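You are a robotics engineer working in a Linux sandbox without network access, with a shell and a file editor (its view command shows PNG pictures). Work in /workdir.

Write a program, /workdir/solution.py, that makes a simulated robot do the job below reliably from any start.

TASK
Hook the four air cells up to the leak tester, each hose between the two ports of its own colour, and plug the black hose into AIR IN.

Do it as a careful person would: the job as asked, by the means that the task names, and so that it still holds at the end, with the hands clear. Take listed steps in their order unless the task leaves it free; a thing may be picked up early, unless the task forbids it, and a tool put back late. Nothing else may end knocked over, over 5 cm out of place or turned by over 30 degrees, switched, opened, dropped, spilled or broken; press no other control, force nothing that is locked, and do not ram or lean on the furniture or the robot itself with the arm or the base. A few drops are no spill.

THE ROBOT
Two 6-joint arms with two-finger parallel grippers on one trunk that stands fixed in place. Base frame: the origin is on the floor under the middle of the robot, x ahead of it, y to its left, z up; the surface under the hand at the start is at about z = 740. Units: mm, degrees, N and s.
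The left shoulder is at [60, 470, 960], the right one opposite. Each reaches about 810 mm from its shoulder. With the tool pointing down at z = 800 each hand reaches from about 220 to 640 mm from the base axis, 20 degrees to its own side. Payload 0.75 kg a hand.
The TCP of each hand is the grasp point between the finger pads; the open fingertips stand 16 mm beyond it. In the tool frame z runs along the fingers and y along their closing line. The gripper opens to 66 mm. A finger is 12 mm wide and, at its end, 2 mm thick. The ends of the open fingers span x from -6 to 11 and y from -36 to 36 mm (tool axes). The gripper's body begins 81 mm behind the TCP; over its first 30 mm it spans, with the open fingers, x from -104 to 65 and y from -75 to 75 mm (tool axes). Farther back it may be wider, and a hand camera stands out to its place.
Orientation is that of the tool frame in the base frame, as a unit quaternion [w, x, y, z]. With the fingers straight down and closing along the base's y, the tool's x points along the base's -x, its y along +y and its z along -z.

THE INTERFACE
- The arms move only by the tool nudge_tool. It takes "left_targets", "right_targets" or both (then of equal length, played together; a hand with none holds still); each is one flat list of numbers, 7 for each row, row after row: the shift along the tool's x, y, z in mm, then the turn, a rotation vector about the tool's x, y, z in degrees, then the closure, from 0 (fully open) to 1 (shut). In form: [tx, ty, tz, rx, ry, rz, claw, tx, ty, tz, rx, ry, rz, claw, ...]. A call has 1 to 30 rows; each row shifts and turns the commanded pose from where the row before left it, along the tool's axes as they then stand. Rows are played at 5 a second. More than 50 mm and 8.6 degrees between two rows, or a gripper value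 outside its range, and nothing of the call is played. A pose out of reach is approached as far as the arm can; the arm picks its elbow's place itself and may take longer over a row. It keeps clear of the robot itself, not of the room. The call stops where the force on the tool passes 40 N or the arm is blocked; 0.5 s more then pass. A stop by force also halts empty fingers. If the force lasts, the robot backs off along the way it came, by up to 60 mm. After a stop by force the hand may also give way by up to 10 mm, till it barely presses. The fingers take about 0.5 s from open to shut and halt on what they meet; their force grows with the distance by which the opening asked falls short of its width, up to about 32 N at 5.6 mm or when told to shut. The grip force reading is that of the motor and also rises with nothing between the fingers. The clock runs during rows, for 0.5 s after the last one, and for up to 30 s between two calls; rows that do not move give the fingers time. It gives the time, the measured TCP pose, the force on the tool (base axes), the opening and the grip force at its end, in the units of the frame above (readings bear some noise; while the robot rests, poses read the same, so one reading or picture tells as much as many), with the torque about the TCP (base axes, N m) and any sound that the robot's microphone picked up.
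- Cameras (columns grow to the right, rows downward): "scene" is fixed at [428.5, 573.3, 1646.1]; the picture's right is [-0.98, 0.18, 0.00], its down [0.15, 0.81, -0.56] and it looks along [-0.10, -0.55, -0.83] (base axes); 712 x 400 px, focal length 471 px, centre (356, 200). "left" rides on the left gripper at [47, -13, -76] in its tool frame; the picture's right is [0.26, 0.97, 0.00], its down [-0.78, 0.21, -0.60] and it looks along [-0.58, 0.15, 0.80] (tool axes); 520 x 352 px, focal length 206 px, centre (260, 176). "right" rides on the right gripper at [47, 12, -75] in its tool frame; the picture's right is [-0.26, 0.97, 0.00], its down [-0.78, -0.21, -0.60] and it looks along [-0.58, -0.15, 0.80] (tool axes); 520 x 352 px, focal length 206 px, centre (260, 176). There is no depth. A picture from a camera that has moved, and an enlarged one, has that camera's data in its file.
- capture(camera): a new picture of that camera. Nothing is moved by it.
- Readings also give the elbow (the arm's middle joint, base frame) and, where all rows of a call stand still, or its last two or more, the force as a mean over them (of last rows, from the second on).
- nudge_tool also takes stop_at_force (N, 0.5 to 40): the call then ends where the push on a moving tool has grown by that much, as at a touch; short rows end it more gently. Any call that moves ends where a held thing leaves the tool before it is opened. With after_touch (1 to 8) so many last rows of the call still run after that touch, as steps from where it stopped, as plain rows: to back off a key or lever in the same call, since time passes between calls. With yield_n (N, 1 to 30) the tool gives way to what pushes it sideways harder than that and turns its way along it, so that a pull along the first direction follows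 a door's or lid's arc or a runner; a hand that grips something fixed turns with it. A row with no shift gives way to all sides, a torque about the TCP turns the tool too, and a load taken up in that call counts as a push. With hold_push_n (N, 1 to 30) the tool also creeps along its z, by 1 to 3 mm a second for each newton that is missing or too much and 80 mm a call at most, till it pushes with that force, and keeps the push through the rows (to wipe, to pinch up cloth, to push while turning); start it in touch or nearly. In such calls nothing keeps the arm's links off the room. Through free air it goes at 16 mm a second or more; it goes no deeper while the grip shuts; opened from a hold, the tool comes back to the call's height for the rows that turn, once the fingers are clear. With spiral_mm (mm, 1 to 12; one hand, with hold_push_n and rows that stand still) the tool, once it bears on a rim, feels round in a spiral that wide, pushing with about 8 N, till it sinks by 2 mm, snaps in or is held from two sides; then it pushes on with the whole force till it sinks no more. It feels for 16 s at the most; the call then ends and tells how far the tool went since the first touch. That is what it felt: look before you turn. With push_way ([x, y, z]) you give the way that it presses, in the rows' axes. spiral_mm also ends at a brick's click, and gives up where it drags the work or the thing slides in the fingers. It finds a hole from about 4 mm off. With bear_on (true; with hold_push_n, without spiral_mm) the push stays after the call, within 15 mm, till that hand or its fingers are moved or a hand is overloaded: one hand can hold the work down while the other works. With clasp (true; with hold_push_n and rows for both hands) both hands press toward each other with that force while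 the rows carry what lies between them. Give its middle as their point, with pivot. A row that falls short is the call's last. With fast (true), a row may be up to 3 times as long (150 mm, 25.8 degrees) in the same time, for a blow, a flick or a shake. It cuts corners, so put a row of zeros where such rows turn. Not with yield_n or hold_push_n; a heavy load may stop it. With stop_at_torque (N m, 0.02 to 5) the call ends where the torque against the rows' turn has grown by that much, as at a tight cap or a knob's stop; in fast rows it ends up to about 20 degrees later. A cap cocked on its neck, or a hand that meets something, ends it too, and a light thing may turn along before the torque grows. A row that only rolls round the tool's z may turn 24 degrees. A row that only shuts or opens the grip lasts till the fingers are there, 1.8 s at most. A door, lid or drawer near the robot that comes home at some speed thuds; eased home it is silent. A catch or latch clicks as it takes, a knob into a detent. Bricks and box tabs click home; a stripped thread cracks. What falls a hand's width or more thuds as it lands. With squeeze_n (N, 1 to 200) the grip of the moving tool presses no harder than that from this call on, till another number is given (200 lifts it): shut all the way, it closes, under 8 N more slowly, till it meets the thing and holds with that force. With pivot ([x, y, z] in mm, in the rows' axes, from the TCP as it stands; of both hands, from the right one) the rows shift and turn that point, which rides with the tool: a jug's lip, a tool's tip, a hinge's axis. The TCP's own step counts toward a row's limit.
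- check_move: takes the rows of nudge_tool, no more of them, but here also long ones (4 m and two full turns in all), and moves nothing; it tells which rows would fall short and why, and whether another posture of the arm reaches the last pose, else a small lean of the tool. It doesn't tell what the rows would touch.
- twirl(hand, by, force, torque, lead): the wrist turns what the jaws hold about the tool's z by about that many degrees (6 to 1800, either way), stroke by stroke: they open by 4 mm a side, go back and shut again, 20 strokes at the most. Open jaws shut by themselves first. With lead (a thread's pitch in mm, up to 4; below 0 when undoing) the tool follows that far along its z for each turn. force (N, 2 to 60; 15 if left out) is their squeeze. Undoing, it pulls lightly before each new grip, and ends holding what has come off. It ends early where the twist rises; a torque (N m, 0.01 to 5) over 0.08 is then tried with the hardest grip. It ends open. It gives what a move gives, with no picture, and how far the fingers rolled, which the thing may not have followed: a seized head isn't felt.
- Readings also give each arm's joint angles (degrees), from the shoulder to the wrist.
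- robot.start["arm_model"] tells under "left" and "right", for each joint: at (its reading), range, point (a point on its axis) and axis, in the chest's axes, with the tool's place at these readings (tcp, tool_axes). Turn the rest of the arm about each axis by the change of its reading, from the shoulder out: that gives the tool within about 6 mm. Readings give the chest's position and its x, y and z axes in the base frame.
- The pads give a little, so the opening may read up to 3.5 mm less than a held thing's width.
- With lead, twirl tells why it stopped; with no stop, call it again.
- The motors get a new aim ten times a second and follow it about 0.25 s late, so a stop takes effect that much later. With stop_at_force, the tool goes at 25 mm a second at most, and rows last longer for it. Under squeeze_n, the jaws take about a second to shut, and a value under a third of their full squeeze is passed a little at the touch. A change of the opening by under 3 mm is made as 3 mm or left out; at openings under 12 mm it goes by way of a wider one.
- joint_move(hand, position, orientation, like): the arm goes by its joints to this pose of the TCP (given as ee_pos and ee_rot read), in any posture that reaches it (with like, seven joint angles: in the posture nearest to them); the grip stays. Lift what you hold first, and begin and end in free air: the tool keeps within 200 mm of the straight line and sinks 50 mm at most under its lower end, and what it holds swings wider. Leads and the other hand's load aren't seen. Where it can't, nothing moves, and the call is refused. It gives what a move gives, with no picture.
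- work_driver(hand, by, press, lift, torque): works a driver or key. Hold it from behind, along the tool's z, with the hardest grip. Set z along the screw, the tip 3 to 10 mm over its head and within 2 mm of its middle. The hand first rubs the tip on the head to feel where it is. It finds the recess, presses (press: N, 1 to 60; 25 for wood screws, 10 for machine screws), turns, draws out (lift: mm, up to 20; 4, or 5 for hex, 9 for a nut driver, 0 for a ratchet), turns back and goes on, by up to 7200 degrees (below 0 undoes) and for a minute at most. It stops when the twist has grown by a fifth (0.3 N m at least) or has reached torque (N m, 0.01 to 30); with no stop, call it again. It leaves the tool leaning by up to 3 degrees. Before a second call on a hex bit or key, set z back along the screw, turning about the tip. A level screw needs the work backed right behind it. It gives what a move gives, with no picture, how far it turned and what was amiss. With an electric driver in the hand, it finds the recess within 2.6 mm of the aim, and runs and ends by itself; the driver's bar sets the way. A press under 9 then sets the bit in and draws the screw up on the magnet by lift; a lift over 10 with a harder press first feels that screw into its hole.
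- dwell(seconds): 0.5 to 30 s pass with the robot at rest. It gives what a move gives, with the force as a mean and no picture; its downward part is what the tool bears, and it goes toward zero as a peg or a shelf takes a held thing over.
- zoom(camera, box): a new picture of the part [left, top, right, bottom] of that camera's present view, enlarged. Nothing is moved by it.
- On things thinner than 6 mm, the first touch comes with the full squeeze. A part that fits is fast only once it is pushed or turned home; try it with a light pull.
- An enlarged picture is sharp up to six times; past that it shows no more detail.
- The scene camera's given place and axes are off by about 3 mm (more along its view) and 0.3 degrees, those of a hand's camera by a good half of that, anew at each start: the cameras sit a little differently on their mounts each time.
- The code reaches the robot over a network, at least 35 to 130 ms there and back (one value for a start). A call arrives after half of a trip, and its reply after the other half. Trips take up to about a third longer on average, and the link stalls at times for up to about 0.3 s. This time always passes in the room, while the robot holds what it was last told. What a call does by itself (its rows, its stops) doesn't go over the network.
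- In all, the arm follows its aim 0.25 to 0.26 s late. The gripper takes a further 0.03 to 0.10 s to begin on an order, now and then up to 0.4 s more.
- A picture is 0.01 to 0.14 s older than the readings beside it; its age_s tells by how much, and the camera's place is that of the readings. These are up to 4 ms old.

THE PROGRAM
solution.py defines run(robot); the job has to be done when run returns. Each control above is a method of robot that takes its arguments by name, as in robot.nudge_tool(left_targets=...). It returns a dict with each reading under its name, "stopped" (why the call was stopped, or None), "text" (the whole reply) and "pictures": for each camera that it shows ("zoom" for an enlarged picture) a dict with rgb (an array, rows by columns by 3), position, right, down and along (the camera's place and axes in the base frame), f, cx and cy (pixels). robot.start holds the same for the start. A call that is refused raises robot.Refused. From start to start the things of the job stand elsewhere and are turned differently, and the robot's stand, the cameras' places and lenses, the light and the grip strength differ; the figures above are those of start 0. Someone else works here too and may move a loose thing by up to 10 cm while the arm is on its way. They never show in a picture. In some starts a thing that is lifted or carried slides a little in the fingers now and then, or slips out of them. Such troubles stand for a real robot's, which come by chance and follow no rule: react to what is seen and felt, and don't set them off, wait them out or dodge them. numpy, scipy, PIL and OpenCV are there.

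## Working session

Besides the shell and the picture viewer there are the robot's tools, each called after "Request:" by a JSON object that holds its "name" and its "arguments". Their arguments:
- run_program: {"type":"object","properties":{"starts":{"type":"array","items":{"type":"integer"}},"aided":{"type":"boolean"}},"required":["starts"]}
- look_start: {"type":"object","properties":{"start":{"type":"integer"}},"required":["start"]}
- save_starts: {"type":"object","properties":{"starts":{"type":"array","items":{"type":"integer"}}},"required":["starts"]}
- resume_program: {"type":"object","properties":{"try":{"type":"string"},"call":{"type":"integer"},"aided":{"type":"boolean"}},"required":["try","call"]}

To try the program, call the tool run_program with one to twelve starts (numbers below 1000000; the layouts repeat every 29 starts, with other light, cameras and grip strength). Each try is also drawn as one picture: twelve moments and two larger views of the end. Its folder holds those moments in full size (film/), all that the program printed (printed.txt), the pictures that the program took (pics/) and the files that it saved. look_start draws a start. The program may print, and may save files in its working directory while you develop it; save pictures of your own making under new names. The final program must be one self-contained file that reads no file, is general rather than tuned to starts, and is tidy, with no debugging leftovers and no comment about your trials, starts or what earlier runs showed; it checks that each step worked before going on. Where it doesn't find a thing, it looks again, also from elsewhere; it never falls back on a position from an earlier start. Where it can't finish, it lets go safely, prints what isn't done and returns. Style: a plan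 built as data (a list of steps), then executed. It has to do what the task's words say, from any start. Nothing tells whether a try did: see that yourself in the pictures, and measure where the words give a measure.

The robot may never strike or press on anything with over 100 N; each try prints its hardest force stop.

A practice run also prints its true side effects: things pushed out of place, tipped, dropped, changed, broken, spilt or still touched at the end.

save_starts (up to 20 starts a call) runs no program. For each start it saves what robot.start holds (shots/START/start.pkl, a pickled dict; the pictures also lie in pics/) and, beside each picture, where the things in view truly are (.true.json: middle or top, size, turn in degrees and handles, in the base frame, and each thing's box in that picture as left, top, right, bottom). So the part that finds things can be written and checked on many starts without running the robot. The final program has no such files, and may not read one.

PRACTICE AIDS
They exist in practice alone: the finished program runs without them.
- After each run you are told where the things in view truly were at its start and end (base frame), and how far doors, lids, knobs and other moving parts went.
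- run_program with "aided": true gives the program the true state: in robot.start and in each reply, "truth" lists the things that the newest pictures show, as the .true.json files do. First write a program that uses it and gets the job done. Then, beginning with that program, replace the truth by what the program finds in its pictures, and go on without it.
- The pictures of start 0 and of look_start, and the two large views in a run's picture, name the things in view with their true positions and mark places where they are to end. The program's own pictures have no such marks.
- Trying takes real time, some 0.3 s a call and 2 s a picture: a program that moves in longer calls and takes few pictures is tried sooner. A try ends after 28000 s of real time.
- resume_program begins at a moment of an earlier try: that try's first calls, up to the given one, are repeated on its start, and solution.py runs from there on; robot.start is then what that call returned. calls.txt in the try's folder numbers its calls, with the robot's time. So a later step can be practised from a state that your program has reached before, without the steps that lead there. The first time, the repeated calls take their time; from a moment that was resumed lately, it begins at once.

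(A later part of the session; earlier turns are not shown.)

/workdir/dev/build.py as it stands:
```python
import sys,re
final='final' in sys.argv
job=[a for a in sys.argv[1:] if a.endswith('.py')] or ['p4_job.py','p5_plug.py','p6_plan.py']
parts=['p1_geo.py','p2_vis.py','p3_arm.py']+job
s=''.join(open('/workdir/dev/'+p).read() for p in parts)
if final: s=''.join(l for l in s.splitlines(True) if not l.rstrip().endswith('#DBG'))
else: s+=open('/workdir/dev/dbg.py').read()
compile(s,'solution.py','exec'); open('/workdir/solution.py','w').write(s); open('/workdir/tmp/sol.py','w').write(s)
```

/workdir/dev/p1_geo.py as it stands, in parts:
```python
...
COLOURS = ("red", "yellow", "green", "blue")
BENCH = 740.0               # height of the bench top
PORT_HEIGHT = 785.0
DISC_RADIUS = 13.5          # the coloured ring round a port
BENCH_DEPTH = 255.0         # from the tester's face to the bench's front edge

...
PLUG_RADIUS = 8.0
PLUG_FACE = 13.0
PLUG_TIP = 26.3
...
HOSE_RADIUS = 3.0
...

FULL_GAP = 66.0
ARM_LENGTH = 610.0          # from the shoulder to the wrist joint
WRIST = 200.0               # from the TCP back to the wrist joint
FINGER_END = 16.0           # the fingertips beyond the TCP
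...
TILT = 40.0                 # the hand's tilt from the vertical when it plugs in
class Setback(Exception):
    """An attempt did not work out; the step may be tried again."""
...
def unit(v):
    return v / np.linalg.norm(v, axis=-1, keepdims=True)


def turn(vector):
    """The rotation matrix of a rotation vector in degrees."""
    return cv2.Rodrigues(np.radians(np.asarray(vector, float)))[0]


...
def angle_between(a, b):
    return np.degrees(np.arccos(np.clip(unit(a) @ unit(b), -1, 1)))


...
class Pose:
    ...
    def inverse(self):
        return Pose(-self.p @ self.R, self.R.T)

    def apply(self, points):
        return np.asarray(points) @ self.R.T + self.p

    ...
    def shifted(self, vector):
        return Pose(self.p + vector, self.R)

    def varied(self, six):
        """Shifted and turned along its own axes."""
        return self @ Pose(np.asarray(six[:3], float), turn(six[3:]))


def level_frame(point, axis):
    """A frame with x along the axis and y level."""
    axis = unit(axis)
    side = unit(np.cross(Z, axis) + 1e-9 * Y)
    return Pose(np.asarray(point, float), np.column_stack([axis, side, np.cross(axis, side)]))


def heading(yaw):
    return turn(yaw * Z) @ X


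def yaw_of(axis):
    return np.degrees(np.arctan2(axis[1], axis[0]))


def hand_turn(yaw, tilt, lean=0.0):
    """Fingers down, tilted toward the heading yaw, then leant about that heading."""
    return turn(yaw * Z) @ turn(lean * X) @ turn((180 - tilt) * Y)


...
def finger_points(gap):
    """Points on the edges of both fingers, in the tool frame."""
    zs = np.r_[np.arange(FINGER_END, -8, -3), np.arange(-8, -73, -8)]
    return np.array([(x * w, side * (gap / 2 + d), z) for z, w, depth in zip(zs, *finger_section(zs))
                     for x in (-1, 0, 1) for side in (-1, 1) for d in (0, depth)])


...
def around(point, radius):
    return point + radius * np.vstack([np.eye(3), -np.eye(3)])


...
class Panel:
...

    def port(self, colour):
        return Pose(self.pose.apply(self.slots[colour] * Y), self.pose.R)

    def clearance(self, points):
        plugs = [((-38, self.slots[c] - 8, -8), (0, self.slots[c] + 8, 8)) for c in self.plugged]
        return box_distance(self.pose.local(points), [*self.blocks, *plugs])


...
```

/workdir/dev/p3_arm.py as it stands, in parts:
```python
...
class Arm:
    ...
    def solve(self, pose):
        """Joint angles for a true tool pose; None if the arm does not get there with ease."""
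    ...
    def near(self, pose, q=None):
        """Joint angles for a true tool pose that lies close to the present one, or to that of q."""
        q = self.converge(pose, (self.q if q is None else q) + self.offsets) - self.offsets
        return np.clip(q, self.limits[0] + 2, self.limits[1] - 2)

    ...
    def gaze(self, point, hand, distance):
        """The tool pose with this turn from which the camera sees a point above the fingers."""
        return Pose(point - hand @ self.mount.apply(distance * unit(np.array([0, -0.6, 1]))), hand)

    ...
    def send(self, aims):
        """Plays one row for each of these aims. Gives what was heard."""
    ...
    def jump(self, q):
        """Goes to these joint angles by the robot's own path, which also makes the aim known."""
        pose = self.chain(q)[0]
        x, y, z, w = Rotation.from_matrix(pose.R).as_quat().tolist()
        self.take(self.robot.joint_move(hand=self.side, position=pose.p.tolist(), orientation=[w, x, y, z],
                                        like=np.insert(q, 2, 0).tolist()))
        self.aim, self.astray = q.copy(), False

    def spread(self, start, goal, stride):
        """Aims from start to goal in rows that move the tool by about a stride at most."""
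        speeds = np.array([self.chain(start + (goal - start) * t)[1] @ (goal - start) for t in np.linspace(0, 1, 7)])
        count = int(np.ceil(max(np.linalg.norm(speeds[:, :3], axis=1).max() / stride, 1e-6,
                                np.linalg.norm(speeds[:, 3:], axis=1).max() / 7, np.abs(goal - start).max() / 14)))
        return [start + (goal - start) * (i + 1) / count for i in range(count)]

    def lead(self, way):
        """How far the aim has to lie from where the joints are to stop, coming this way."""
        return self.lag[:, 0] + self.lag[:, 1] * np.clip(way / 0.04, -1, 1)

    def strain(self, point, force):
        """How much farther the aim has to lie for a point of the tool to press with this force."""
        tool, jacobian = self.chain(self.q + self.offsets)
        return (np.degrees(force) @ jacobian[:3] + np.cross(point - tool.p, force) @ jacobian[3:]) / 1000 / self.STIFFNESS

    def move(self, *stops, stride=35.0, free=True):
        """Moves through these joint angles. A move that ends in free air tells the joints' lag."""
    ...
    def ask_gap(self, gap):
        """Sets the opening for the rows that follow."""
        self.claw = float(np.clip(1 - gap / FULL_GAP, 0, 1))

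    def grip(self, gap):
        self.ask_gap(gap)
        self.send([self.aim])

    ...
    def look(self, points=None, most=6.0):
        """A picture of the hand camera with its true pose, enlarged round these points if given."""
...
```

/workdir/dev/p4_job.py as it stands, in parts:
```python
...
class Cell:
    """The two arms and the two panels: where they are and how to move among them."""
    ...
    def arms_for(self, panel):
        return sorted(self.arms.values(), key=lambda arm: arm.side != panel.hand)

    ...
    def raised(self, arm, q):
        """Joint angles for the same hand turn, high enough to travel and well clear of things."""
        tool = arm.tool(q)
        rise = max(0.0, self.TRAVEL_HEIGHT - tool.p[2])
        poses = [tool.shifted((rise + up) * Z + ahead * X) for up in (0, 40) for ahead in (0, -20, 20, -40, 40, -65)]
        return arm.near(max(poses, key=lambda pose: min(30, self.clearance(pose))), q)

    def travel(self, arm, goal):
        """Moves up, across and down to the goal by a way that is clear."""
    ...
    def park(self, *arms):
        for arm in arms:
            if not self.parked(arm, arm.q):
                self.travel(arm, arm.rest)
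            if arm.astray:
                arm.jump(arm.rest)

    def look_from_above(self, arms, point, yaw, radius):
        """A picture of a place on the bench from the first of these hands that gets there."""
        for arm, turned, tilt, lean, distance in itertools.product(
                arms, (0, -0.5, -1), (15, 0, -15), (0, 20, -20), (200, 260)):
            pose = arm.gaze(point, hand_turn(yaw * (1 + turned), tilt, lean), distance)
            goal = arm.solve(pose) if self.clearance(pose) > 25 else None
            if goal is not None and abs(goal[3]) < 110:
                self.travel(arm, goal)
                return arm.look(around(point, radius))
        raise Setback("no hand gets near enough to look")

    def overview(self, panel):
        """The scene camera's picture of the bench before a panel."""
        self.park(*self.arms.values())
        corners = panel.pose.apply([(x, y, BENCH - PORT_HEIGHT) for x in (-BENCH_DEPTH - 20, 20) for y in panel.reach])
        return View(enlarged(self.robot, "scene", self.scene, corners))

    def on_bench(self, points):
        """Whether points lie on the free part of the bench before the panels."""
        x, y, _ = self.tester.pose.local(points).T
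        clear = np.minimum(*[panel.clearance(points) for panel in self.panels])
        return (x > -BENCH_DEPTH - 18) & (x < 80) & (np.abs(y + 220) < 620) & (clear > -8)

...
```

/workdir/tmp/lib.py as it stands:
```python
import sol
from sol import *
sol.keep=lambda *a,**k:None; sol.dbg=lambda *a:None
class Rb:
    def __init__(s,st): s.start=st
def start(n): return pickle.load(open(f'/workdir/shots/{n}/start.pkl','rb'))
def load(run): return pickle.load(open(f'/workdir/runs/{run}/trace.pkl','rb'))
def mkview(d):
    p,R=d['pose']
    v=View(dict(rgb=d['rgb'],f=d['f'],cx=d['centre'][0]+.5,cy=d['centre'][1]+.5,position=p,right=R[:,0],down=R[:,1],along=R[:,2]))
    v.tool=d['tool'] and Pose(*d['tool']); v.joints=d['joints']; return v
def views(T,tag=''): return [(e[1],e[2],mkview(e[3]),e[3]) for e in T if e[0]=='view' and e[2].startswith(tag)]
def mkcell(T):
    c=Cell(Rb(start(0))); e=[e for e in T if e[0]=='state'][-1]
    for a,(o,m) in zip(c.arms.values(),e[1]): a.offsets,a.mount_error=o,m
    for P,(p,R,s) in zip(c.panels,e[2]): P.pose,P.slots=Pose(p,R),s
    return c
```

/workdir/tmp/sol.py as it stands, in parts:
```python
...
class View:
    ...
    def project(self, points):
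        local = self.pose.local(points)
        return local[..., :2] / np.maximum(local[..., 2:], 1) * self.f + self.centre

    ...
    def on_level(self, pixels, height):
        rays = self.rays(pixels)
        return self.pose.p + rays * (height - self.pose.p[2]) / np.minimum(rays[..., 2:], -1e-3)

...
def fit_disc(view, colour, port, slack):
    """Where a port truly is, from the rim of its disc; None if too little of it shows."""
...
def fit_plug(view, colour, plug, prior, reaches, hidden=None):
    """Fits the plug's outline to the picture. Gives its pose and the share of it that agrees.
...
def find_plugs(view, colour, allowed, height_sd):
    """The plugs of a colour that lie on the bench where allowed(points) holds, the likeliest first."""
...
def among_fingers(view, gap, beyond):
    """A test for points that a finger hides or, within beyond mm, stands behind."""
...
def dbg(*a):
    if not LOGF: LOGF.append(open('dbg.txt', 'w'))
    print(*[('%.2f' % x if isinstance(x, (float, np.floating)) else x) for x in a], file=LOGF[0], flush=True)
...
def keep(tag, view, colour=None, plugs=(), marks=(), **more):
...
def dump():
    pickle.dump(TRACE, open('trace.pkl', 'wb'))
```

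View /workdir/start0/pics/000_scene.png

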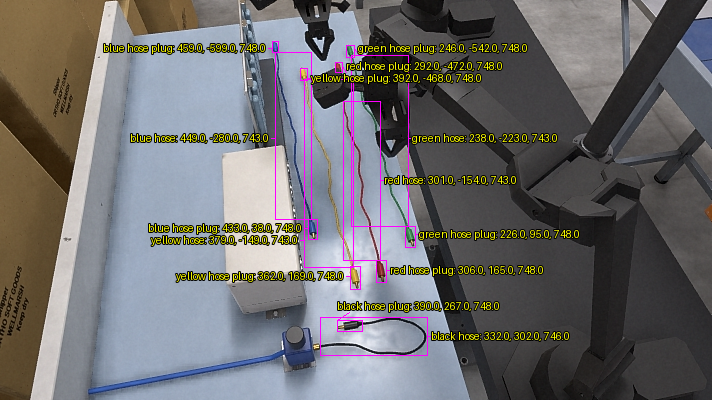

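```bash
cd /workdir && cat > tmp/t20.py <<'E'
import json,glob,numpy as np
for n in range(29):
    f=glob.glob(f'shots/{n}/pics/*scene*.true.json')[0]
    d=json.load(open(f))
    if n==0: print(json.dumps(d)[:1500])
    L=d if isinstance(d,list) else d.get('things',d)
    s=[]
    for t in L:
        if 'plug' in t['name']:
            s.append('%s(%d,%d,%d)'%(t['name'][:3],*t['centre']))
    print(n,' '.join(s))
E
python3 tmp/t20.py; cat tmp/m.py; cat tmp/fake.py | head -60
```

```text
{"time_s": 0.0, "things": [{"name": "green hose", "centre": [238.0, -223.0, 743.0], "corners": [[245.0, -519.0, 748.0], [245.0, -519.0, 748.0], [227.0, 73.0, 748.0], [227.0, 73.0, 748.0]], "top_z": 748.0, "box": [351, 55, 408, 226]}, {"name": "green hose plug", "centre": [226.0, 95.0, 748.0], "size": [16.0, 16.0, 49.0], "yaw": 5.0, "tilt": 90, "foot_top_z": [740.0, 756.0], "box": [405, 226, 415, 247]}, {"name": "green hose plug", "centre": [246.0, -542.0, 748.0], "size": [16.0, 16.0, 49.0], "yaw": -2.0, "tilt": 90, "foot_top_z": [740.0, 756.0], "box": [346, 45, 354, 57]}, {"name": "red hose", "centre": [301.0, -154.0, 743.0], "corners": [[292.0, -450.0, 748.0], [306.0, 142.0, 748.0], [306.0, 142.0, 748.0], [292.0, -450.0, 748.0]], "top_z": 748.0, "box": [343, 101, 380, 260]}, {"name": "red hose plug", "centre": [306.0, 165.0, 748.0], "size": [16.0, 16.0, 49.0], "yaw": 12.0, "tilt": 90, "foot_top_z": [740.0, 756.0], "box": [376, 260, 386, 282]}, {"name": "red hose plug", "centre": [292.0, -472.0, 748.0], "size": [16.0, 16.0, 49.0], "yaw": -10.0, "tilt": 90, "foot_top_z": [740.0, 756.0], "box": [335, 62, 342, 72]}, {"name": "blue hose", "centre": [449.0, -280.0, 743.0], "corners": [[458.0, -576.0, 748.0], [458.0, -576.0, 748.0], [434.0, 15.0, 748.0], [434.0, 15.0, 748.0]], "top_z": 748.0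, "box": [275, 52, 311, 219]}, {"name": "blue hose plug", "centre": [433.0, 38.0, 748.0], "size": [16.0, 16.0, 49.0], "yaw": 4.0, "tilt": 90, "foot_top_z": [739.0, 757.0], "box": [308, 219, 317,
0 gre(226,95,748) gre(246,-542,748) red(306,165,748) red(292,-472,748) blu(433,38,748) blu(459,-599,748) yel(362,169,748) yel(392,-468,748) bla(390,267,748)
1 gre(433,237,748) gre(357,-380,748) red(264,186,712) red(378,-376,748) blu(533,118,748) blu(448,-505,748) yel(455,200,748) yel(530,-426,748) bla(478,269,748)
2 gre(425,15,748) gre(309,-604,748) red(277,209,748) red(286,-427,748) blu(311,168,748) blu(212,-433,748) yel(357,143,748) yel(423,-489,748) bla(415,264,748)
3 gre(531,95,748) gre(441,-531,748) red(333,231,748) red(403,-401,748) blu(432,158,748) blu(371,-476,748) yel(505,204,748) yel(521,-427,748) bla(483,298,748)
4 gre(319,63,748) gre(288,-573,748) red(256,143,748) red(276,-494,748) blu(343,137,748) blu(335,-500,748) yel(449,106,748) yel(450,-531,748) bla(370,237,748)
5 gre(367,93,748) gre(332,-543,748) red(265,168,748) red(289,-469,748) blu(315,191,748) blu(328,-446,748) yel(419,184,748) yel(427,-453,748) bla(399,306,748)
6 gre(311,-29,748) gre(426,-655,748) red(342,140,748) red(345,-491,748) blu(342,-2,748) blu(487,-612,748) yel(397,124,748) yel(449,-498,748) bla(447,207,748)
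7 gre(290,61,748) gre(310,-576,748) red(307,193,748) red(327,-444,748) blu(478,56,748) blu(469,-581,748) yel(457,140,748) yel(417,-496,748) bla(439,211,748)
8 gre(280,220,748) gre(296,-417,748) red(302,299,748) red(352,-336,748) blu(392,156,748) blu(458,-472,748) yel(461,248,748) yel(406,-387,748) bla(476,307,748)
9 gre(313,107,748) gre(357,-513,748) red(342,207,748) red(336,-427,748) blu(406,121,748) blu(406,-516,748) yel(480,153,748) yel(500,-484,748) bla(431,271,748)
10 gre(253,205,748) gre(234,-431,748) red(418,112,748) red(387,-521,748) blu(323,109,748) blu(427,-520,748) yel(401,195,748) yel(371,-438,748) bla(383,287,748)
11 gre(415,90,748) gre(322,-536,748) red(287,258,748) red(312,-376,748) blu(501,114,748) blu(471,-523,748) yel(350,226,748) yel(425,-400,748) bla(431,265,748)
12 gre(360,259,748) gre(360,-378,748) red(403,282,748) red(395,-355,748) blu(463,183,748) blu(415,-452,748) yel(525,218,748) yel(504,-419,748) bla(528,304,748)
13 gre(263,174,748) gre(237,-463,748) red(251,261,748) red(230,-375,748) blu(319,150,748) blu(349,-487,748) yel(380,158,748) yel(392,-479,748) bla(385,243,748)
14 gre(466,153,748) gre(413,-482,748) red(339,284,748) red(390,-351,748) blu(529,234,748) blu(450,-378,748) yel(493,219,748) yel(478,-415,748) bla(522,305,748)
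15 gre(545,105,753) gre(371,-481,748) red(334,290,748) red(392,-340,748) blu(527,73,748) blu(501,-544,748) yel(468,171,748) yel(545,-457,748) bla(498,299,748)
16 gre(306,140,748) gre(331,-496,748) red(326,103,748) red(457,-520,748) blu(387,203,748) blu(397,-426,748) yel(484,212,748) yel(406,-415,761) bla(479,288,748)
17 gre(335,216,748) gre(358,-421,748) red(394,144,748) red(367,-493,748) blu(541,139,748) blu(443,-475,748) yel(501,155,748) yel(503,-483,748) bla(459,240,748)
18 gre(290,95,748) gre(365,-533,748) red(352,145,748) red(316,-484,748) blu(309,192,748) blu(379,-441,748) yel(454,174,748) yel(453,-463,748) bla(424,271,748)
19 gre(314,66,748) gre(317,-571,748) red(283,157,748) red(290,-480,748) blu(439,45,748) blu(462,-589,748) yel(434,120,748) yel(391,-516,748) bla(398,241,748)
20 gre(230,313,748) gre(256,-323,748) red(301,307,748) red(302,-330,748) blu(333,218,748) blu(368,-418,748) yel(381,279,748) yel(434,-356,748) bla(413,380,748)
21 gre(241,125,748) gre(311,-499,748) red(279,284,748) red(296,-350,748) blu(328,272,748) blu(425,-356,748) yel(397,237,748) yel(376,-358,748) bla(428,349,748)
22 gre(307,184,748) gre(309,-453,748) red(328,294,748) red(343,-343,748) blu(388,173,748) blu(491,-450,748) yel(443,221,749) yel(436,-403,749) bla(462,342,748)
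23 gre(339,289,748) gre(335,-348,748) red(387,154,748) red(509,-471,748) blu(432,273,748) blu(445,-355,748) yel(530,280,748) yel(512,-357,748) bla(468,345,748)
24 gre(451,63,748) gre(328,-561,748) red(416,150,748) red(287,-444,748) blu(298,219,748) blu(426,-369,748) yel(351,234,748) yel(389,-393,748) bla(392,307,748)
25 gre(238,290,748) gre(234,-347,748) red(296,271,748) red(267,-365,748) blu(341,196,748) blu(318,-440,748) yel(397,270,748) yel(417,-366,748) bla(414,326,748)
26 gre(466,2,748) gre(403,-620,748) red(387,98,748) red(390,-539,748) blu(445,109,748) blu(554,-506,748) yel(511,154,748) yel(502,-483,748) bla(478,204,748)
27 gre(310,204,748) gre(304,-433,748) red(366,249,748) red(341,-388,748) blu(374,162,748) blu(370,-475,748) yel(481,161,748) yel(514,-474,748) bla(418,305,748)
28 gre(297,161,748) gre(290,-476,748) red(472,123,748) red(451,-513,748) blu(360,171,748) blu(376,-465,748) yel(390,242,748) yel(443,-393,748) bla(443,257,748)
import sys, numpy as np, cv2
from PIL import Image
# usage: m.py out cols scale files...
out,cols,sc=sys.argv[1],int(sys.argv[2]),float(sys.argv[3]); fs=sys.argv[4:]
ims=[]
for f in fs:
    a=np.array(Image.open(f).convert('RGB'))
    a=cv2.resize(a,(int(520*sc),int(352*sc)),interpolation=cv2.INTER_AREA if sc<1 else cv2.INTER_CUBIC) if a.shape[1]==520 else cv2.resize(a,(int(520*sc),int(520*sc*a.shape[0]/a.shape[1])),interpolation=cv2.INTER_AREA)
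    c=np.zeros((int(352*sc),int(520*sc),3),np.uint8); h=min(c.shape[0],a.shape[0]); c[:h]=a[:h]
    cv2.putText(c,f.split('/')[-1][:-4],(3,12),0,.42,(255,0,255),1); ims.append(c)
while len(ims)%cols: ims.append(ims[0]*0)
Image.fromarray(np.vstack([np.hstack(ims[i:i+cols]) for i in range(0,len(ims),cols)])).save(out)
import pickle,sys,json,numpy as np,runpy
class R:
    def __init__(s,i):
        s.start=pickle.load(open(f'/workdir/shots/{i}/start.pkl','rb')); s.start['truth']=json.load(open(f'/workdir/shots/{i}/pics/000_scene.true.json'))['things']; s.n=0
    def nudge_tool(s,**k):
        for h in('left','right'):
            if h+'_targets' in k:
                a=np.array(k[h+'_targets']).reshape(-1,7); assert np.linalg.norm(a[:,:3],axis=1).max()<50 and np.linalg.norm(a[:,3:6],axis=1).max()<8.6 and len(a)<=30; s.n+=len(a)
        return s.start
    def capture(s,**k): return s.start
    zoom=capture
for i in (0,8,14,6):
    r=R(i); runpy.run_path('/workdir/solution.py')['run'](r); print(r.n)
```

```bash
cd /workdir && cat > dev/p5_plug.py <<'E'


# ------------------------------------------------------------ finding plugs

@dataclass(eq=False)
class End:
    """One end of a hose, and the port that it belongs in."""
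    panel: Panel
    colour: str
    misses: list = field(default_factory=list)      # grasps that failed, and where
    offered: bool = False                           # whether it may have been left in the port

    def __str__(self):
        return "the %s hose's plug for the %s" % (self.colour, self.panel.name)

    @property
    def port(self):
        return self.panel.port(self.colour)

    @property
    def done(self):
        return self.colour in self.panel.plugged


def anchor(cell, end):
    """Where the hose's other end is held fast, and how far from there this end reaches; None if it is loose."""
    if end.colour == "black":
        return cell.tester.pose.apply(REGULATOR_OUTLET), 230.0
    for panel in cell.panels:
        if panel is not end.panel and end.colour in panel.plugged:
            return panel.port(end.colour).apply(-PLUG_FACE * X), 520.0
    return None


def loose_plugs(cell, view, end, height_sd, near=None):
    """The plugs in a picture that may be this end, the likeliest first."""
    fast = anchor(cell, end)

    def allowed(points):
        fits = cell.on_bench(points)
        if near is not None:
            fits &= np.linalg.norm(points - near, axis=1) < 45
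        if fast is None:
            return fits & ((cell.tester.pose.local(points)[:, 1] > -290) == (end.panel is cell.tester))
        distance = np.linalg.norm(points - view.on_level(view.project(fast[0]), BENCH + PLUG_RADIUS), axis=1)
        return fits & (distance > 28) & (distance < fast[1] + 250)

    plugs = find_plugs(view, end.colour, allowed, height_sd)
    keep("seek", view, end.colour, plugs)  #DBG
    dbg("seek", [(*np.round(plug.p, 1).tolist(), round(yaw_of(plug.R[:, 0])), round(np.degrees(plug.R[2, 0]))) for plug in plugs])  #DBG
    return plugs


def search(cell, end):
    """Yields where the plug seems to lie, with a picture of what lies round it, from ever more viewpoints."""
    panels = [end.panel]
    if end.colour != "black" and anchor(cell, end):
        panels += [panel for panel in cell.panels if panel is not end.panel]
    for panel in panels:
        view = cell.overview(panel)
        for plug in loose_plugs(cell, view, end, 0.5)[:3]:
            yield plug, view
    for panel in panels:
        for y in np.linspace(panel.reach[0] + 90, panel.reach[1] - 90, 3):
            try:
                view = cell.look_at(panel, panel.pose.apply([-BENCH_DEPTH / 2, y, BENCH - PORT_HEIGHT]), 150, distances=(290, 240))
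            except Setback:
                continue
            for plug in loose_plugs(cell, view, end, 3.0)[:2]:
                yield plug, view


def locate(cell, end):
    """The plug as a hand camera sees it from above (None if it is not found), and the points of other hoses."""
    for guess, overview in search(cell, end):
        view = cell.look_at(end.panel, guess.p, 50, yaw_of(guess.R[:, 0]))
        for plug in loose_plugs(cell, view, end, 4.0, guess.p):
            return plug, other_hoses(overview, end.colour) + np.clip(plug.p - guess.p, -15, 15)
    return None, None


def other_hoses(view, colour):
    """Points of the bench that are covered by any other colour."""
    tint = np.max([view.tint(other) for other in (*COLOURS, "black") if other != colour], 0)
    return view.on_level(np.argwhere(tint > 0.5)[:, ::-1], BENCH + HOSE_RADIUS)


# ------------------------------------------------------------ handling plugs

@dataclass(frozen=True)
class Grasp:
    """A way to take a lying thing by its sides, with the fingertips level with its underside."""
    arm: Arm
    tilt: float
    lean: float = 0.0
    flip: float = 0.0

    def pose(self, thing, gap=TAKING_GAP, rise=0.0):
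        yaw = yaw_of(thing.R[:, 0]) + self.flip
        hand = hand_turn(yaw, self.tilt, self.lean)
        floor = thing.p[2] - PLUG_RADIUS if thing.p[2] > BENCH + PLUG_RADIUS + 4 else BENCH
        height = floor - (finger_points(gap) @ hand[2]).min()
        middle = thing.p + hand[:, 2] * (height - thing.p[2]) / hand[2, 2]
        return Pose(middle + rise * turn(self.lean * heading(yaw)) @ Z, hand)

    def ease(self, cell, thing):
        """How much room the hand and the joints have at this grasp; not above 0 if it will not do."""
        room = cell.clearance(self.pose(thing), TAKING_GAP) - 3
        for rise in (0, 50):
            q = self.arm.solve(self.pose(thing, rise=rise)) if room > 0 else None
            room = 0 if q is None else min(room, 2 * self.arm.room(q))
        return room

    def held(self, plug, tool=None):
        """The plug's pose in the tool frame once the pads have centred it and set it parallel to them."""
        local = (tool or self.pose(plug)).inverse() @ plug
        return in_fingers(Pose(local.p * [1, 0, 1], level_frame(local.p, local.R[:, 0] * [1, 0, 1]).R))


def in_fingers(held):
    """The same plug in the tool frame, with its y toward the closing line and its z toward the hand."""
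    axis = held.R[:, 0]
    side = -np.sign(axis[0]) * unit(Y - axis * axis[1])
    return Pose(held.p, np.column_stack([axis, side, np.cross(axis, side)]))


def plugging_pose(port, held, roll):
    """The tool pose that has the held plug home in the port, rolled about the port's axis."""
    return port @ Pose(-PLUG_FACE * X, turn(roll * X)) @ held.inverse()


def sighting_pose(port, held, roll, aside):
    """The tool pose from which the camera sees the port past the held plug and its hose."""
    home = plugging_pose(port, held, roll)
    way = port.R[:, 0]
    return home.shifted(PLUG_FACE * way - home.R[:, 2] * 48 / max(0.3, home.R[:, 2] @ way) + aside * port.R[:, 1])


def best_roll(cell, arm, port, held):
    """The roll about the port's axis that leaves the arm most at ease; None if none will do."""
    options = []
    for roll in (0, 12, -12, 24, -24, 36, -36):
        home = plugging_pose(port, held, roll)
        if cell.clearance(home, TAKING_GAP) > 1:
            qs = [arm.solve(pose) for pose in (home, sighting_pose(port, held, roll, 0))]
            if all(q is not None for q in qs):
                options.append((min(25, *[arm.room(q) for q in qs]) - 0.2 * abs(roll), roll))
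    return max(options)[1] if options else None


def plugging_grasp(cell, end, plug, shunned=()):
    """A grasp from which the plug can go straight into its port, if there is one."""
    for tilts, arm in itertools.product(((40, 34, 46), (27,)), cell.arms_for(end.panel)):
        for lean, tilt in itertools.product((0, 10, -10), tilts):
            grasp = Grasp(arm, tilt, lean)
            if grasp not in shunned and grasp.ease(cell, plug) > 0:
                if best_roll(cell, arm, end.port, grasp.held(plug)) is not None:
                    return grasp
    return None


def moving_grasp(cell, end, thing, leans, shunned=()):
    """The most upright grasp by which a plug or hose can be moved, if there is one."""
    for lean in leans:
        grasps = [Grasp(arm, tilt, side * lean, flip) for flip in (0, 180) for arm in cell.arms_for(end.panel)
                  for tilt in (0, 15, -15) for side in {1, -1 if lean else 1}]
        eases = {grasp: min(15, grasp.ease(cell, thing)) for grasp in grasps if grasp not in shunned}
        if max(eases.values(), default=0) > 0:
            return max(eases, key=eases.get)
    return None


def line_up(cell, grasp, end, plug):
    """Hovers over a plug and measures it with the hand camera until the hand is lined up."""
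    arm = grasp.arm
    arm.ask_gap(30)
    for _ in range(4):
        if grasp.ease(cell, plug) <= 0:
            raise Setback("%s is out of reach" % end)
        cell.go(arm, grasp.pose(plug, rise=32))
        seen = loose_plugs(cell, arm.look(around(plug.p, 45)), end, 3.0, plug.p)
        if not seen:
            raise Setback("%s is not where it was seen" % end)
        before, plug = plug, seen[0]
        if np.linalg.norm(plug.p - before.p) < 10 and angle_between(plug.R[:, 0], before.R[:, 0]) < 10:
            return plug
    raise Setback("%s could not be measured" % end)


def pinch(grasp, thing, width):
    """Takes a thing of this width off the bench. Gives the tool's pose at the moment of the grip."""
    arm = grasp.arm
    arm.ask_gap(TAKING_GAP)
    arm.slide(grasp.pose(thing, rise=28), grasp.pose(thing, rise=14), stride=20)
    above = grasp.pose(thing, rise=12)
    if abs(above.local(arm.tool().p)[1]) > 1.5:
        arm.slide(above)
    dbg("above", above.local(arm.tool().p))  #DBG
    arm.slide(grasp.pose(thing).shifted(-2 * Z), stride=8, free=False)
    dbg("down", arm.tool().p - grasp.pose(thing).p, arm.reply[arm.side + "_force"])  #DBG
    if abs(grasp.lean) > 12:        # the lower finger rises as it closes, so the hand follows it down
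        arm.ask_gap(width + 3)
        arm.slide(grasp.pose(thing, width).shifted(-3 * Z), free=False)
    arm.grip(0)
    tool = arm.tool()
    dbg("shut", tool.p - grasp.pose(thing).p, arm.gap)  #DBG
    arm.slide(grasp.pose(thing, rise=45), stride=20)
    dbg("lifted", arm.gap)  #DBG
    return tool


def holds_plug(arm):
    return arm.claw == 1 and abs(arm.gap - 2 * PLUG_RADIUS + 1.5) < 2.5


def measure_held(arm, colour, held):
    """Measures the plug in the fingers. Gives its pose in the tool frame, or None if it is not made out."""
    view = arm.look(around(arm.tool().apply(held.p), 24))
    hidden = among_fingers(view, 2 * PLUG_RADIUS, 60 if colour == "black" else 0)

    def prior(pose):
        local = view.tool.inverse() @ pose
        return [*((local.p - held.p * [1, 0, 1]) / [4, 1.2, 4]), np.degrees(local.R[1, 0]) / 2,
                np.degrees(local.R[:, 0] @ held.R[:, 2]) / 10]

    fits = []
    for slide, pitch in ((0, 0), (5, 0), (-5, 0), (0, 15), (0, -15)):
        guess = view.tool @ held.varied([slide, 0, 0, 0, pitch, 0])
        fits.append(fit_plug(view, colour, guess, prior, (4, 2.5, 1.5, 0.8, 0.5), hidden))
        if fits[-1][1] > 0.7:
            break
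    plug, agreement = max(fits, key=lambda fit: fit[1])
    local = view.tool.inverse() @ plug
    keep("held", view, colour, [plug], held=held)  #DBG
    dbg("held", agreement, len(fits), local.p, "was", held.p, "yaw", np.degrees(local.R[1, 0]), "tilt", np.degrees(np.arcsin(local.R[2, 0])), "gap", arm.gap)  #DBG
    return in_fingers(local) if agreement > 0.4 else None


def push_home(arm, port, held, roll):
    """Feeds the nipple into the hole and presses straight. Tells whether the plug snapped in."""
    way = port.R[:, 0]
    home = plugging_pose(port, held, roll)

    def tip():
        return port.local(arm.tool().apply(held.apply(PLUG_TIP * X)))

    def at(depth):
        return arm.near(home.shifted((depth - PLUG_TIP + PLUG_FACE) * way))

    for depth in (-10, -6.5, -3.5, -3, -3, -2.5) if tip()[0] < -3 else ():
        arm.move(at(depth))
        dbg("align", depth, tip(), arm.reply[arm.side + "_force"])  #DBG
        if depth > -4 and np.linalg.norm(tip()[1:]) < 0.8:
            break
    force, trim = 0.0, np.zeros(6)
    for _ in range(20):
        depth = tip()[0]
        goal = at(depth + 2.5)
        try:
            arm.send([goal + arm.lead(goal - arm.q) + arm.strain(port.p, force * way) + trim])
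        except Setback:
            force = np.inf
        dbg("push", force, tip(), arm.reply[arm.side + "_force"], "snap" in arm.reply["text"])  #DBG
        if "snap" in arm.reply["text"]:
            return True
        trim += 0.5 * (at(tip()[0]) - arm.q)
        force += 3.5 if tip()[0] - depth < 1.5 else 0
        if force > (34 if tip()[0] > 3 else 12) or tip()[0] > 22:
            break
    return False


def let_go(arm, away):
    """Eases the push, opens the fingers and draws the hand away."""
    arm.move(arm.q, free=False)
    arm.grip(TAKING_GAP)
    arm.slide(arm.tool().shifted(away))


def insert(cell, arm, end, held):
    """Carries the held plug to its port and pushes it home, measuring both anew for each go."""
    port, aside = end.port, 22 if end.panel is cell.tester else -22
    for _ in range(4):
        roll = best_roll(cell, arm, port, held)
        if roll is None:
            raise Setback("%s sits badly in the fingers" % end)
        cell.go(arm, sighting_pose(port, held, roll, aside))
        if not holds_plug(arm):
            raise Setback("%s has left the fingers" % end)
        measured = measure_held(arm, end.colour, held)
        view = arm.look(around(port.p, 30))
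        disc = fit_disc(view, end.colour, port, 6)
        keep("port", view, end.colour, marks=[port.p] + ([disc.p] if disc else []), port=port)  #DBG
        dbg("port", disc and disc.p - port.p, "roll", roll)  #DBG
        held, port, aside = measured or held, disc or port, -aside
        if measured is None or (disc is None and port is end.port):
            continue
        home = plugging_pose(port, held, roll)
        if cell.clearance(home, 2 * PLUG_RADIUS) < 0 or arm.solve(home) is None:
            continue
        way, up = port.R[:, 0], port.R @ turn(roll * X) @ Z
        arm.slide(home.shifted(-34 * way + 8 * up), home.shifted(-28 * way))
        end.offered = True
        if push_home(arm, port, held, roll):
            return let_go(arm, -8 * way + 45 * up)
        arm.slide(arm.tool().shifted(-8 * way), home.shifted(-30 * way), stride=6, free=False)
    raise Setback("%s did not snap in" % end)


def standing_out(cell, end):
    """Looks at a port: how far its plug stands out from home, or None if it holds none."""
    port = end.port
    view = cell.look_at(end.panel, port.apply(-12 * X), 35, tilts=(35, 25, 45, 15), distances=(150, 200))
    port = fit_disc(view, end.colour, port, 4) or port

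    def prior(pose):
        return [*(port.local(pose.p)[1:] / 0.8), *(np.degrees(pose.R[:, 0] @ port.R)[1:] / 2.5)]

    plug, agreement = max((fit_plug(view, end.colour, port.varied([-PLUG_FACE - out, 0, 0, 0, 0, 0]), prior, (3, 1.5, 0.8))
                           for out in (0, 5, 10)), key=lambda fit: fit[1])
    keep("seat", view, end.colour, [plug], port=end.port)  #DBG
    dbg("seat", end.colour, agreement, port.local(plug.p) + PLUG_FACE * X, port.p - end.port.p)  #DBG
    return -port.local(plug.p)[0] - PLUG_FACE if agreement > 0.4 else None


def press_in(cell, end, out):
    """Takes hold of a plug that stands out of its port and pushes it home."""
    port = end.port
    way = port.R[:, 0]
    for arm in cell.arms_for(end.panel):
        held = Grasp(arm, TILT).held(level_frame((BENCH + PLUG_RADIUS) * Z, X))
        roll = best_roll(cell, arm, port, held)
        if roll is not None:
            pose, up = plugging_pose(port, held, roll).shifted(-out * way), port.R @ turn(roll * X) @ Z
            arm.ask_gap(TAKING_GAP + 4)
            cell.go(arm, pose.shifted(-8 * way + 45 * up))
            arm.slide(pose.shifted(15 * up), pose, stride=10, free=False)
            arm.grip(0)
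            snapped = holds_plug(arm) and push_home(arm, port, measure_held(arm, end.colour, held) or held, roll)
            let_go(arm, -8 * way + 45 * up)
            return snapped
    return False


def lying_places(cell, end, plug, others):
    """Poses on the free bench that the plug may be moved to, the handiest first."""
    x, y, _ = cell.tester.pose.local(plug.p)
    spots = cell.tester.pose.apply([(u, y + v, BENCH + PLUG_RADIUS - PORT_HEIGHT)
                                    for u in np.arange(-BENCH_DEPTH + 45, -85, 12) for v in np.arange(-240, 241, 20)])
    fast = anchor(cell, end)
    if fast:
        spots = spots[np.linalg.norm(spots - fast[0], axis=1) < max(fast[1], np.linalg.norm(plug.p - fast[0]) - 10)]
    tree = cKDTree(np.vstack([others, np.zeros(3)])[:, :2])
    places = []
    for yaw in range(-90, 91, 15):
        axis = heading(yaw)
        gaps = np.min([tree.query((spots + s * axis)[:, :2])[0] for s in (-22, 0, 18)], 0)
        moves = spots - plug.p
        costs = (np.linalg.norm(moves, axis=1) + 1.5 * np.maximum(0, -moves @ plug.R[:, 0])
                 + 2 * angle_between(axis, plug.R[:, 0]) + 12 * np.maximum(0, 24 - gaps))
        places += [(cost, spot, axis) for cost, spot in zip(costs, spots)]
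    return (level_frame(spot, axis) for _, spot, axis in sorted(places, key=lambda place: place[0]))


def lay_down(cell, arm, end, held, plug, others):
    """Lays the held plug, which came from the pose plug, where it can be taken for plugging in."""
    taker = cell.arms[end.panel.hand]
    for place in lying_places(cell, end, plug, others):
        if all(Grasp(taker, TILT).ease(cell, place.varied([0, 0, 0, 0, 0, yaw])) > 12 for yaw in (10, -10)):
            pose = place @ held.inverse()
            pose = pose.shifted(max(0, BENCH + 1 - pose.apply(finger_points(TAKING_GAP))[:, 2].min()) * Z)
            if cell.clearance(pose, TAKING_GAP) > 8 and arm.solve(pose) is not None:
                dbg("lay", place.p, yaw_of(place.R[:, 0]))  #DBG
                cell.go(arm, pose.shifted(25 * Z))
                arm.slide(pose, stride=10, free=False)
                return let_go(arm, 45 * Z)
    raise Setback("there is no place to lay %s" % end)
E
cat > dev/p6_plan.py <<'E'


# ------------------------------------------------------------------ the job

def survey(cell, panel):
    cell.survey(panel)


def connect(cell, end):
    """Brings a hose's end into its port, by way of a handier place on the bench if need be."""
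    if end.offered and seat(cell, end):
        return
    for _ in range(3):
        plug, others = locate(cell, end)
        if plug is None:
            raise Setback("%s was not found" % end)
        missed = [grasp for grasp, place in end.misses if np.linalg.norm(place - plug.p) < 25]
        direct = plugging_grasp(cell, end, plug, missed) if len(missed) < 2 else None
        grasp = direct or moving_grasp(cell, end, plug, (0, 12, 20, 28, 35, 42), missed)
        if grasp is None:
            raise Setback("%s cannot be gripped where it lies" % end)
        arm = grasp.arm
        dbg("GRASP", arm.side, grasp.tilt, grasp.lean, grasp.flip, "direct" if direct else "move", "ease", grasp.ease(cell, plug))  #DBG
        end.misses.append((grasp, plug.p))
        plug = line_up(cell, grasp, end, plug)
        held = grasp.held(plug, pinch(grasp, plug, 2 * PLUG_RADIUS))
        if not holds_plug(arm):
            raise Setback("%s is not in the fingers" % end)
        try:
            if direct:
                insert(cell, arm, end, held)
        finally:
            if holds_plug(arm):
                lay_down(cell, arm, end, held, plug, others)
        if direct:
            end.panel.plugged.add(end.colour)
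            return check(cell, end)
    raise Setback("%s could not be laid ready" % end)


def seat(cell, end):
    """Tells whether the end's port holds its plug, pushing that home first if it stands out."""
    out = standing_out(cell, end)
    if out is not None and (out > 3 or not end.done):
        end.panel.plugged.discard(end.colour)
        snapped = press_in(cell, end, max(out, 0))
        out = standing_out(cell, end)
        if out is not None and out > (3 if snapped else 1.5):
            raise Setback("%s does not go home" % end)
    if out is None:
        end.panel.plugged.discard(end.colour)
    else:
        end.panel.plugged.add(end.colour)
    return end.done


def check(cell, end):
    if not seat(cell, end):
        raise Setback("%s is not in its port" % end)


def secure(cell, end):
    """Looks once more at an end, and connects it anew if it has come out."""
    end.offered = True
    connect(cell, end)


def withdraw(cell):
    """Lets go of anything that is still held, just over the bench, and parks both arms."""
    for arm in cell.arms.values():
        try:
            if arm.claw == 1:
                tool = arm.tool()
                low = tool.shifted((BENCH + 22 - tool.p[2]) * Z)
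                if arm.gap > 3 and cell.clearance(low) > 5:
                    arm.slide(low, free=False)
                let_go(arm, 40 * Z)
            cell.park(arm)
        except Setback:
            arm.jump(cell.raised(arm, arm.q))
            arm.jump(arm.rest)


@dataclass
class Step:
    stage: int
    action: callable
    subject: object
    failures: int = 0


def plugging_order(cell, panel):
    """The ends for a panel: first those that others would bury, then so that no hose crosses a free port."""
    view = cell.overview(panel)
    ends = [End(panel, colour) for colour in COLOURS]
    cramped = [end for end in ends for plug in loose_plugs(cell, view, end, 0.5)[:1] if panel.pose.local(plug.p)[0] > -95]
    return sorted(ends, key=lambda end: (end not in cramped, panel.slots[end.colour] * cell.arms[panel.hand].sign))


def execute(cell, plan, most_failures):
    """Carries out the steps. One that fails is put back to the end of its stage. Gives those left undone."""
    undone = []
    while plan:
        step = plan.pop(0)
        dbg("=====", step.action.__name__, step.subject, step.failures, "t", max(a.reply["time"] for a in cell.arms.values()))  #DBG
        try:
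            step.action(cell, step.subject)
        except (Setback, cell.robot.Refused) as setback:
            dbg("SETBACK", setback)  #DBG
            print("setback:", setback)  #DBG
            withdraw(cell)
            step.failures += 1
            if step.failures < most_failures:
                plan.insert(sum(other.stage <= step.stage for other in plan), step)
            else:
                undone.append(setback)
    return undone


def run(robot):
  try:  #DBG
    cell = Cell(robot)
    undone = execute(cell, [Step(0, survey, panel) for panel in cell.panels], 3)
    if not undone:
        hoses = [end for panel in cell.panels for end in plugging_order(cell, panel)]
        supply = End(cell.tester, "black")
        plan = [*[Step(1, connect, end) for end in hoses], Step(2, connect, supply),
                *[Step(3, secure, end) for end in (supply, *hoses)]]
        undone = execute(cell, plan, 3)
    withdraw(cell)
    for setback in undone:
        print("Not done:", setback)
    print("time", max(a.reply["time"] for a in cell.arms.values()))  #DBG
  finally: dump()  #DBG
E
python3 - <<'E'
import re
p='/workdir/dev/p1_geo.py'; s=open(p).read()
s=s.replace("BENCH_DEPTH = 255.0 ","REGULATOR_OUTLET = np.array([-8.0, 248.0, -25.0])      # in the tester's frame\nBENCH_DEPTH = 255.0 ")
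s=s.replace("FULL_GAP = 66.0\n","FULL_GAP = 66.0\nTAKING_GAP = 25.0\n")
s=s.replace('''    def port(self, colour):
        return Pose(self.pose.apply(self.slots''','''    def __str__(self):
        return "the " + self.name

    def port(self, colour):
        return Pose(self.pose.apply(self.slots''')
open(p,'w').write(s)
p='/workdir/dev/p4_job.py'; s=open(p).read()
a=s.index("    def look_from_above"); b=s.index("    def overview")
s=s[:a]+'''    def go(self, arm, pose):
        """Brings the tool to a pose: straight if that is near and the way clear, else over the top."""
        goal = arm.solve(pose)
        if goal is None:
            raise Setback("the %s arm does not reach far enough" % arm.side)
        tools = [arm.tool(q) for q in arm.spread(arm.q, goal, 10)]
        least = min(12, self.clearance(arm.tool()) - 1, self.clearance(pose) - 1)
        if len(tools) < 12 and all(self.clearance(tool) > least for tool in tools):
            arm.move(goal, stride=25)
        else:
            self.travel(arm, goal)

    def look_at(self, panel, point, radius, yaw=0.0, tilts=(15, 0, -15), distances=(200, 260)):
        """A picture of a place before a panel, from the first hand pose that has a clear sight of it."""
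        def gaps(points):
            return np.minimum(*[panel.clearance(points) for panel in self.panels])

        yaw = np.clip((yaw + 110) % 180 - 110 if abs(yaw) > 110 else yaw, -100, 100)
        for arm, share, tilt, lean, distance in itertools.product(
                self.arms_for(panel), (1, 0.5, 0), tilts, (0, 15, -15, 30, -30), distances):
            pose = arm.gaze(point, hand_turn(yaw * share, tilt, lean), distance)
            if self.clearance(pose) > 20 and (pose @ arm.mount).p[0] < panel.pose.p[0] - 35:
                goal = arm.solve(pose)
                if goal is not None and abs(goal[3]) < 110:
                    self.go(arm, pose)
                    return arm.look(around(point, radius))
        raise Setback("no hand gets near enough to look")

'''+s[b:]
s=s.replace('''        def gaps(points):
            return np.minimum(*[panel.clearance(points) for panel in self.panels])

''','')
open(p,'w').write(s)
E
python3 dev/build.py && cat > tmp/t21.py <<'E'
import sys; sys.path.insert(0,'tmp')
from lib import *
import json,glob,time
T=load('012_start8'); c=mkcell(T)
t0,r0=c.tester.pose,c.rack.pose
for a in c.arms.values(): a.offsets[:]=0
for n in range(29):
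    L=json.load(open(glob.glob(f'shots/{n}/pics/*scene*.true.json')[0]))['things']
    bh=[t for t in L if t['name']=='black hose'][0]; cs=np.array(bh['corners']); out=cs[cs[:,2].argmax()]
    mid=out-[-8,248,0]; mid[2]=785
    c.tester.pose=Pose(mid,np.eye(3)); c.rack.pose=Pose(mid+[0,-352,0],np.eye(3))
    s=[];t=time.time()
    for th in L:
        if 'plug' not in th['name']: continue
        col=th['name'].split()[0]; p=np.array(th['centre'],float)
        cs=np.array([h for h in L if h['name']==col+' hose'][0]['corners']); e=cs[np.linalg.norm(cs-p,axis=1).argmin()]
        ax=p-e if np.linalg.norm(p-e)<26 else np.array([1.,0,0]) if col=='black' else np.array([0,np.sign(p[1]+200),0])
        plug=level_frame(p,ax); P=c.tester if p[1]>-200 else c.rack; end=End(P,col)
        g=plugging_grasp(c,end,plug); tag=''
        if g is None: g=moving_grasp(c,end,plug,(0,12,20,28,35,42)); tag='M'
        s.append(col[:3]+':'+('NONE' if g is None else '%s%s%d/%d%s'%(tag,g.arm.side[0],g.tilt,g.lean,'f' if g.flip else '')))
    print(n,mid[:2],' '.join(s),'%.1f'%(time.time()-t))
E
python3 tmp/t21.py
```

```text
0 [462.  52.] gre:Ml-15/-20f gre:r27/-10 red:l40/0 red:r40/0 blu:Mr0/-35 blu:r40/10 yel:l40/0 yel:r40/10 bla:l40/0 0.4
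1 [562. 102.] gre:l40/0 gre:r40/0 red:l40/-10 red:r40/0 blu:Ml0/35f blu:r40/0 yel:l40/0 yel:Mr15/-12f bla:l40/0 0.4
2 [462.  52.] gre:Mr0/-28 gre:r40/0 red:l40/0 red:r40/0 blu:l40/0 blu:r40/-10 yel:l40/0 yel:Mr-15/0 bla:l40/0 0.4
3 [562. 102.] gre:Ml15/-28 gre:r40/0 red:l40/0 red:r40/0 blu:l40/0 blu:r40/0 yel:l46/-10 yel:r34/10 bla:l40/0 0.4
4 [462.  52.] gre:l34/-10 gre:r40/0 red:l40/0 red:r40/0 blu:l40/0 blu:r40/0 yel:Ml0/-42 yel:Mr-15/0 bla:l40/0 0.4
5 [462. 102.] gre:l34/0 gre:r40/0 red:l40/0 red:r40/0 blu:l40/0 blu:r40/0 yel:Ml0/28f yel:Mr-15/0 bla:l40/0 0.4
6 [512.   2.] gre:r40/0 gre:r40/0 red:l40/0 red:r40/0 blu:r40/0 blu:Mr0/0 yel:l34/0 yel:r40/10 bla:l40/0 0.4
7 [512.  52.] gre:l34/0 gre:r40/0 red:l40/0 red:r40/0 blu:Ml15/-28 blu:r40/0 yel:Ml15/-20 yel:r40/0 bla:l40/0 0.4
8 [512. 152.] gre:l40/0 gre:r40/0 red:l40/0 red:r40/0 blu:l40/0 blu:r40/0 yel:Ml15/-20 yel:r40/0 bla:l40/0 0.4
9 [512. 102.] gre:l40/0 gre:r40/0 red:l40/0 red:r40/0 blu:l34/-10 blu:r40/0 yel:Ml0/-28 yel:Mr-15/0 bla:l40/0 0.4
10 [462. 102.] gre:l40/10 gre:Mr-15/20f red:Ml0/28f red:r40/0 blu:l40/0 blu:r34/0 yel:Ml15/-20 yel:r40/0 bla:l40/0 0.5
11 [512. 102.] gre:r40/0 gre:r40/0 red:l40/0 red:r40/0 blu:NONE blu:r40/0 yel:l40/0 yel:r40/0 bla:l40/0 0.4
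12 [562. 152.] gre:l40/0 gre:r40/0 red:l40/0 red:r40/0 blu:l34/0 blu:r40/0 yel:Ml0/-28 yel:r40/10 bla:l40/0 0.4
13 [462. 102.] gre:l40/0 gre:Mr-15/12f red:l40/10 red:Mr0/-20 blu:l40/0 blu:r40/0 yel:l40/-10 yel:r40/10 bla:l40/0 0.4
14 [562. 152.] gre:l34/-10 gre:r40/0 red:l40/0 red:r40/0 blu:Ml0/-28 blu:r40/0 yel:l40/-10 yel:r40/0 bla:l40/0 0.4
15 [562. 102.] gre:Ml15/-35 gre:r40/0 red:l40/0 red:r40/0 blu:Ml15/28f blu:r40/0 yel:l34/-10 yel:Mr-15/0 bla:l40/0 0.4
16 [512. 102.] gre:l40/0 gre:r40/0 red:l34/0 red:r40/0 blu:l40/0 blu:r40/0 yel:Ml0/35f yel:r40/0 bla:l40/0 0.4
17 [562.  52.] gre:l40/0 gre:r40/0 red:l40/0 red:r40/0 blu:Ml0/35f blu:r40/0 yel:Ml15/-20 yel:r40/10 bla:l40/0 0.4
18 [512. 102.] gre:l40/0 gre:r40/0 red:l40/0 red:r40/0 blu:l40/0 blu:r40/0 yel:Ml0/-20 yel:r40/10 bla:l40/0 0.4
19 [462.  52.] gre:l34/-10 gre:r40/0 red:l40/0 red:r40/0 blu:Mr0/-35 blu:r40/0 yel:Ml0/35f yel:r40/10 bla:l40/0 0.5
20 [462. 202.] gre:Ml-15/-20f gre:r40/-10 red:l40/0 red:r40/0 blu:l40/0 blu:r40/0 yel:l40/-10 yel:Mr-15/0 bla:l40/10 0.4
21 [462. 152.] gre:l40/10 gre:r40/0 red:l40/0 red:r40/0 blu:l40/0 blu:r40/10 yel:Ml-15/-12 yel:r40/0 bla:l40/0 0.4
22 [512. 152.] gre:l40/0 gre:r40/0 red:l40/0 red:r40/0 blu:l40/0 blu:Mr0/0 yel:Ml-15/-12 yel:r40/10 bla:l40/0 0.4
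23 [562. 152.] gre:l40/0 gre:r40/0 red:l34/0 red:r40/0 blu:l40/0 blu:r40/0 yel:Ml0/-28 yel:r40/10 bla:l40/0 0.4
24 [462. 102.] gre:NONE gre:r40/0 red:Ml15/28f red:r40/0 blu:l40/0 blu:r40/0 yel:l40/0 yel:r40/10 bla:l40/0 0.4
25 [462. 152.] gre:Ml0/12 gre:Mr0/-20 red:l40/0 red:r40/0 blu:l40/0 blu:r40/0 yel:Ml0/20f yel:r40/10 bla:l40/0 0.4
26 [562.  52.] gre:r40/0 gre:r40/0 red:l34/-10 red:r40/0 blu:r40/0 blu:Mr15/-12f yel:Ml0/-28 yel:r40/10 bla:l40/0 0.4
27 [512. 102.] gre:l40/0 gre:r40/0 red:l40/0 red:r40/0 blu:l40/0 blu:r40/0 yel:Ml0/35f yel:Mr-15/0 bla:l40/0 0.4
28 [512. 102.] gre:l40/0 gre:r40/0 red:Ml0/-28 red:r40/0 blu:l40/0 blu:r40/0 yel:l40/0 yel:r40/10 bla:l40/0 0.4
```

```bash
cd /workdir && python3 - <<'E'
p='/workdir/dev/p5_plug.py'; s=open(p).read()
s=s.replace('''        """How much room the hand and the joints have at this grasp; not above 0 if it will not do."""
        room = cell.clearance(self.pose(thing), TAKING_GAP) - 3
        for rise in (0, 50):
            q = self.arm.solve(self.pose(thing, rise=rise)) if room > 0 else None
            room = 0 if q is None else min(room, 2 * self.arm.room(q))
        return room
''','''        """How much room the hand and the joints have at this grasp; 0 if it will not do."""
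        room = cell.clearance(self.pose(thing), TAKING_GAP)
        for rise in (0, 50):
            q = self.arm.solve(self.pose(thing, rise=rise)) if room > 0 else None
            room = 0 if q is None else min(room, 2 * self.arm.room(q))
        return room
''')
s=s.replace("grasp.ease(cell, plug) > 0:","grasp.ease(cell, plug) > 5:").replace("if max(eases.values(), default=0) > 0:","if max(eases.values(), default=0) > 4:")
s=s.replace("if grasp.ease(cell, plug) <= 0:","if grasp.ease(cell, plug) < 1:").replace("yaw])) > 12 for","yaw])) > 15 for")
open(p,'w').write(s)
E
python3 dev/build.py
```

```text
(no output)
```

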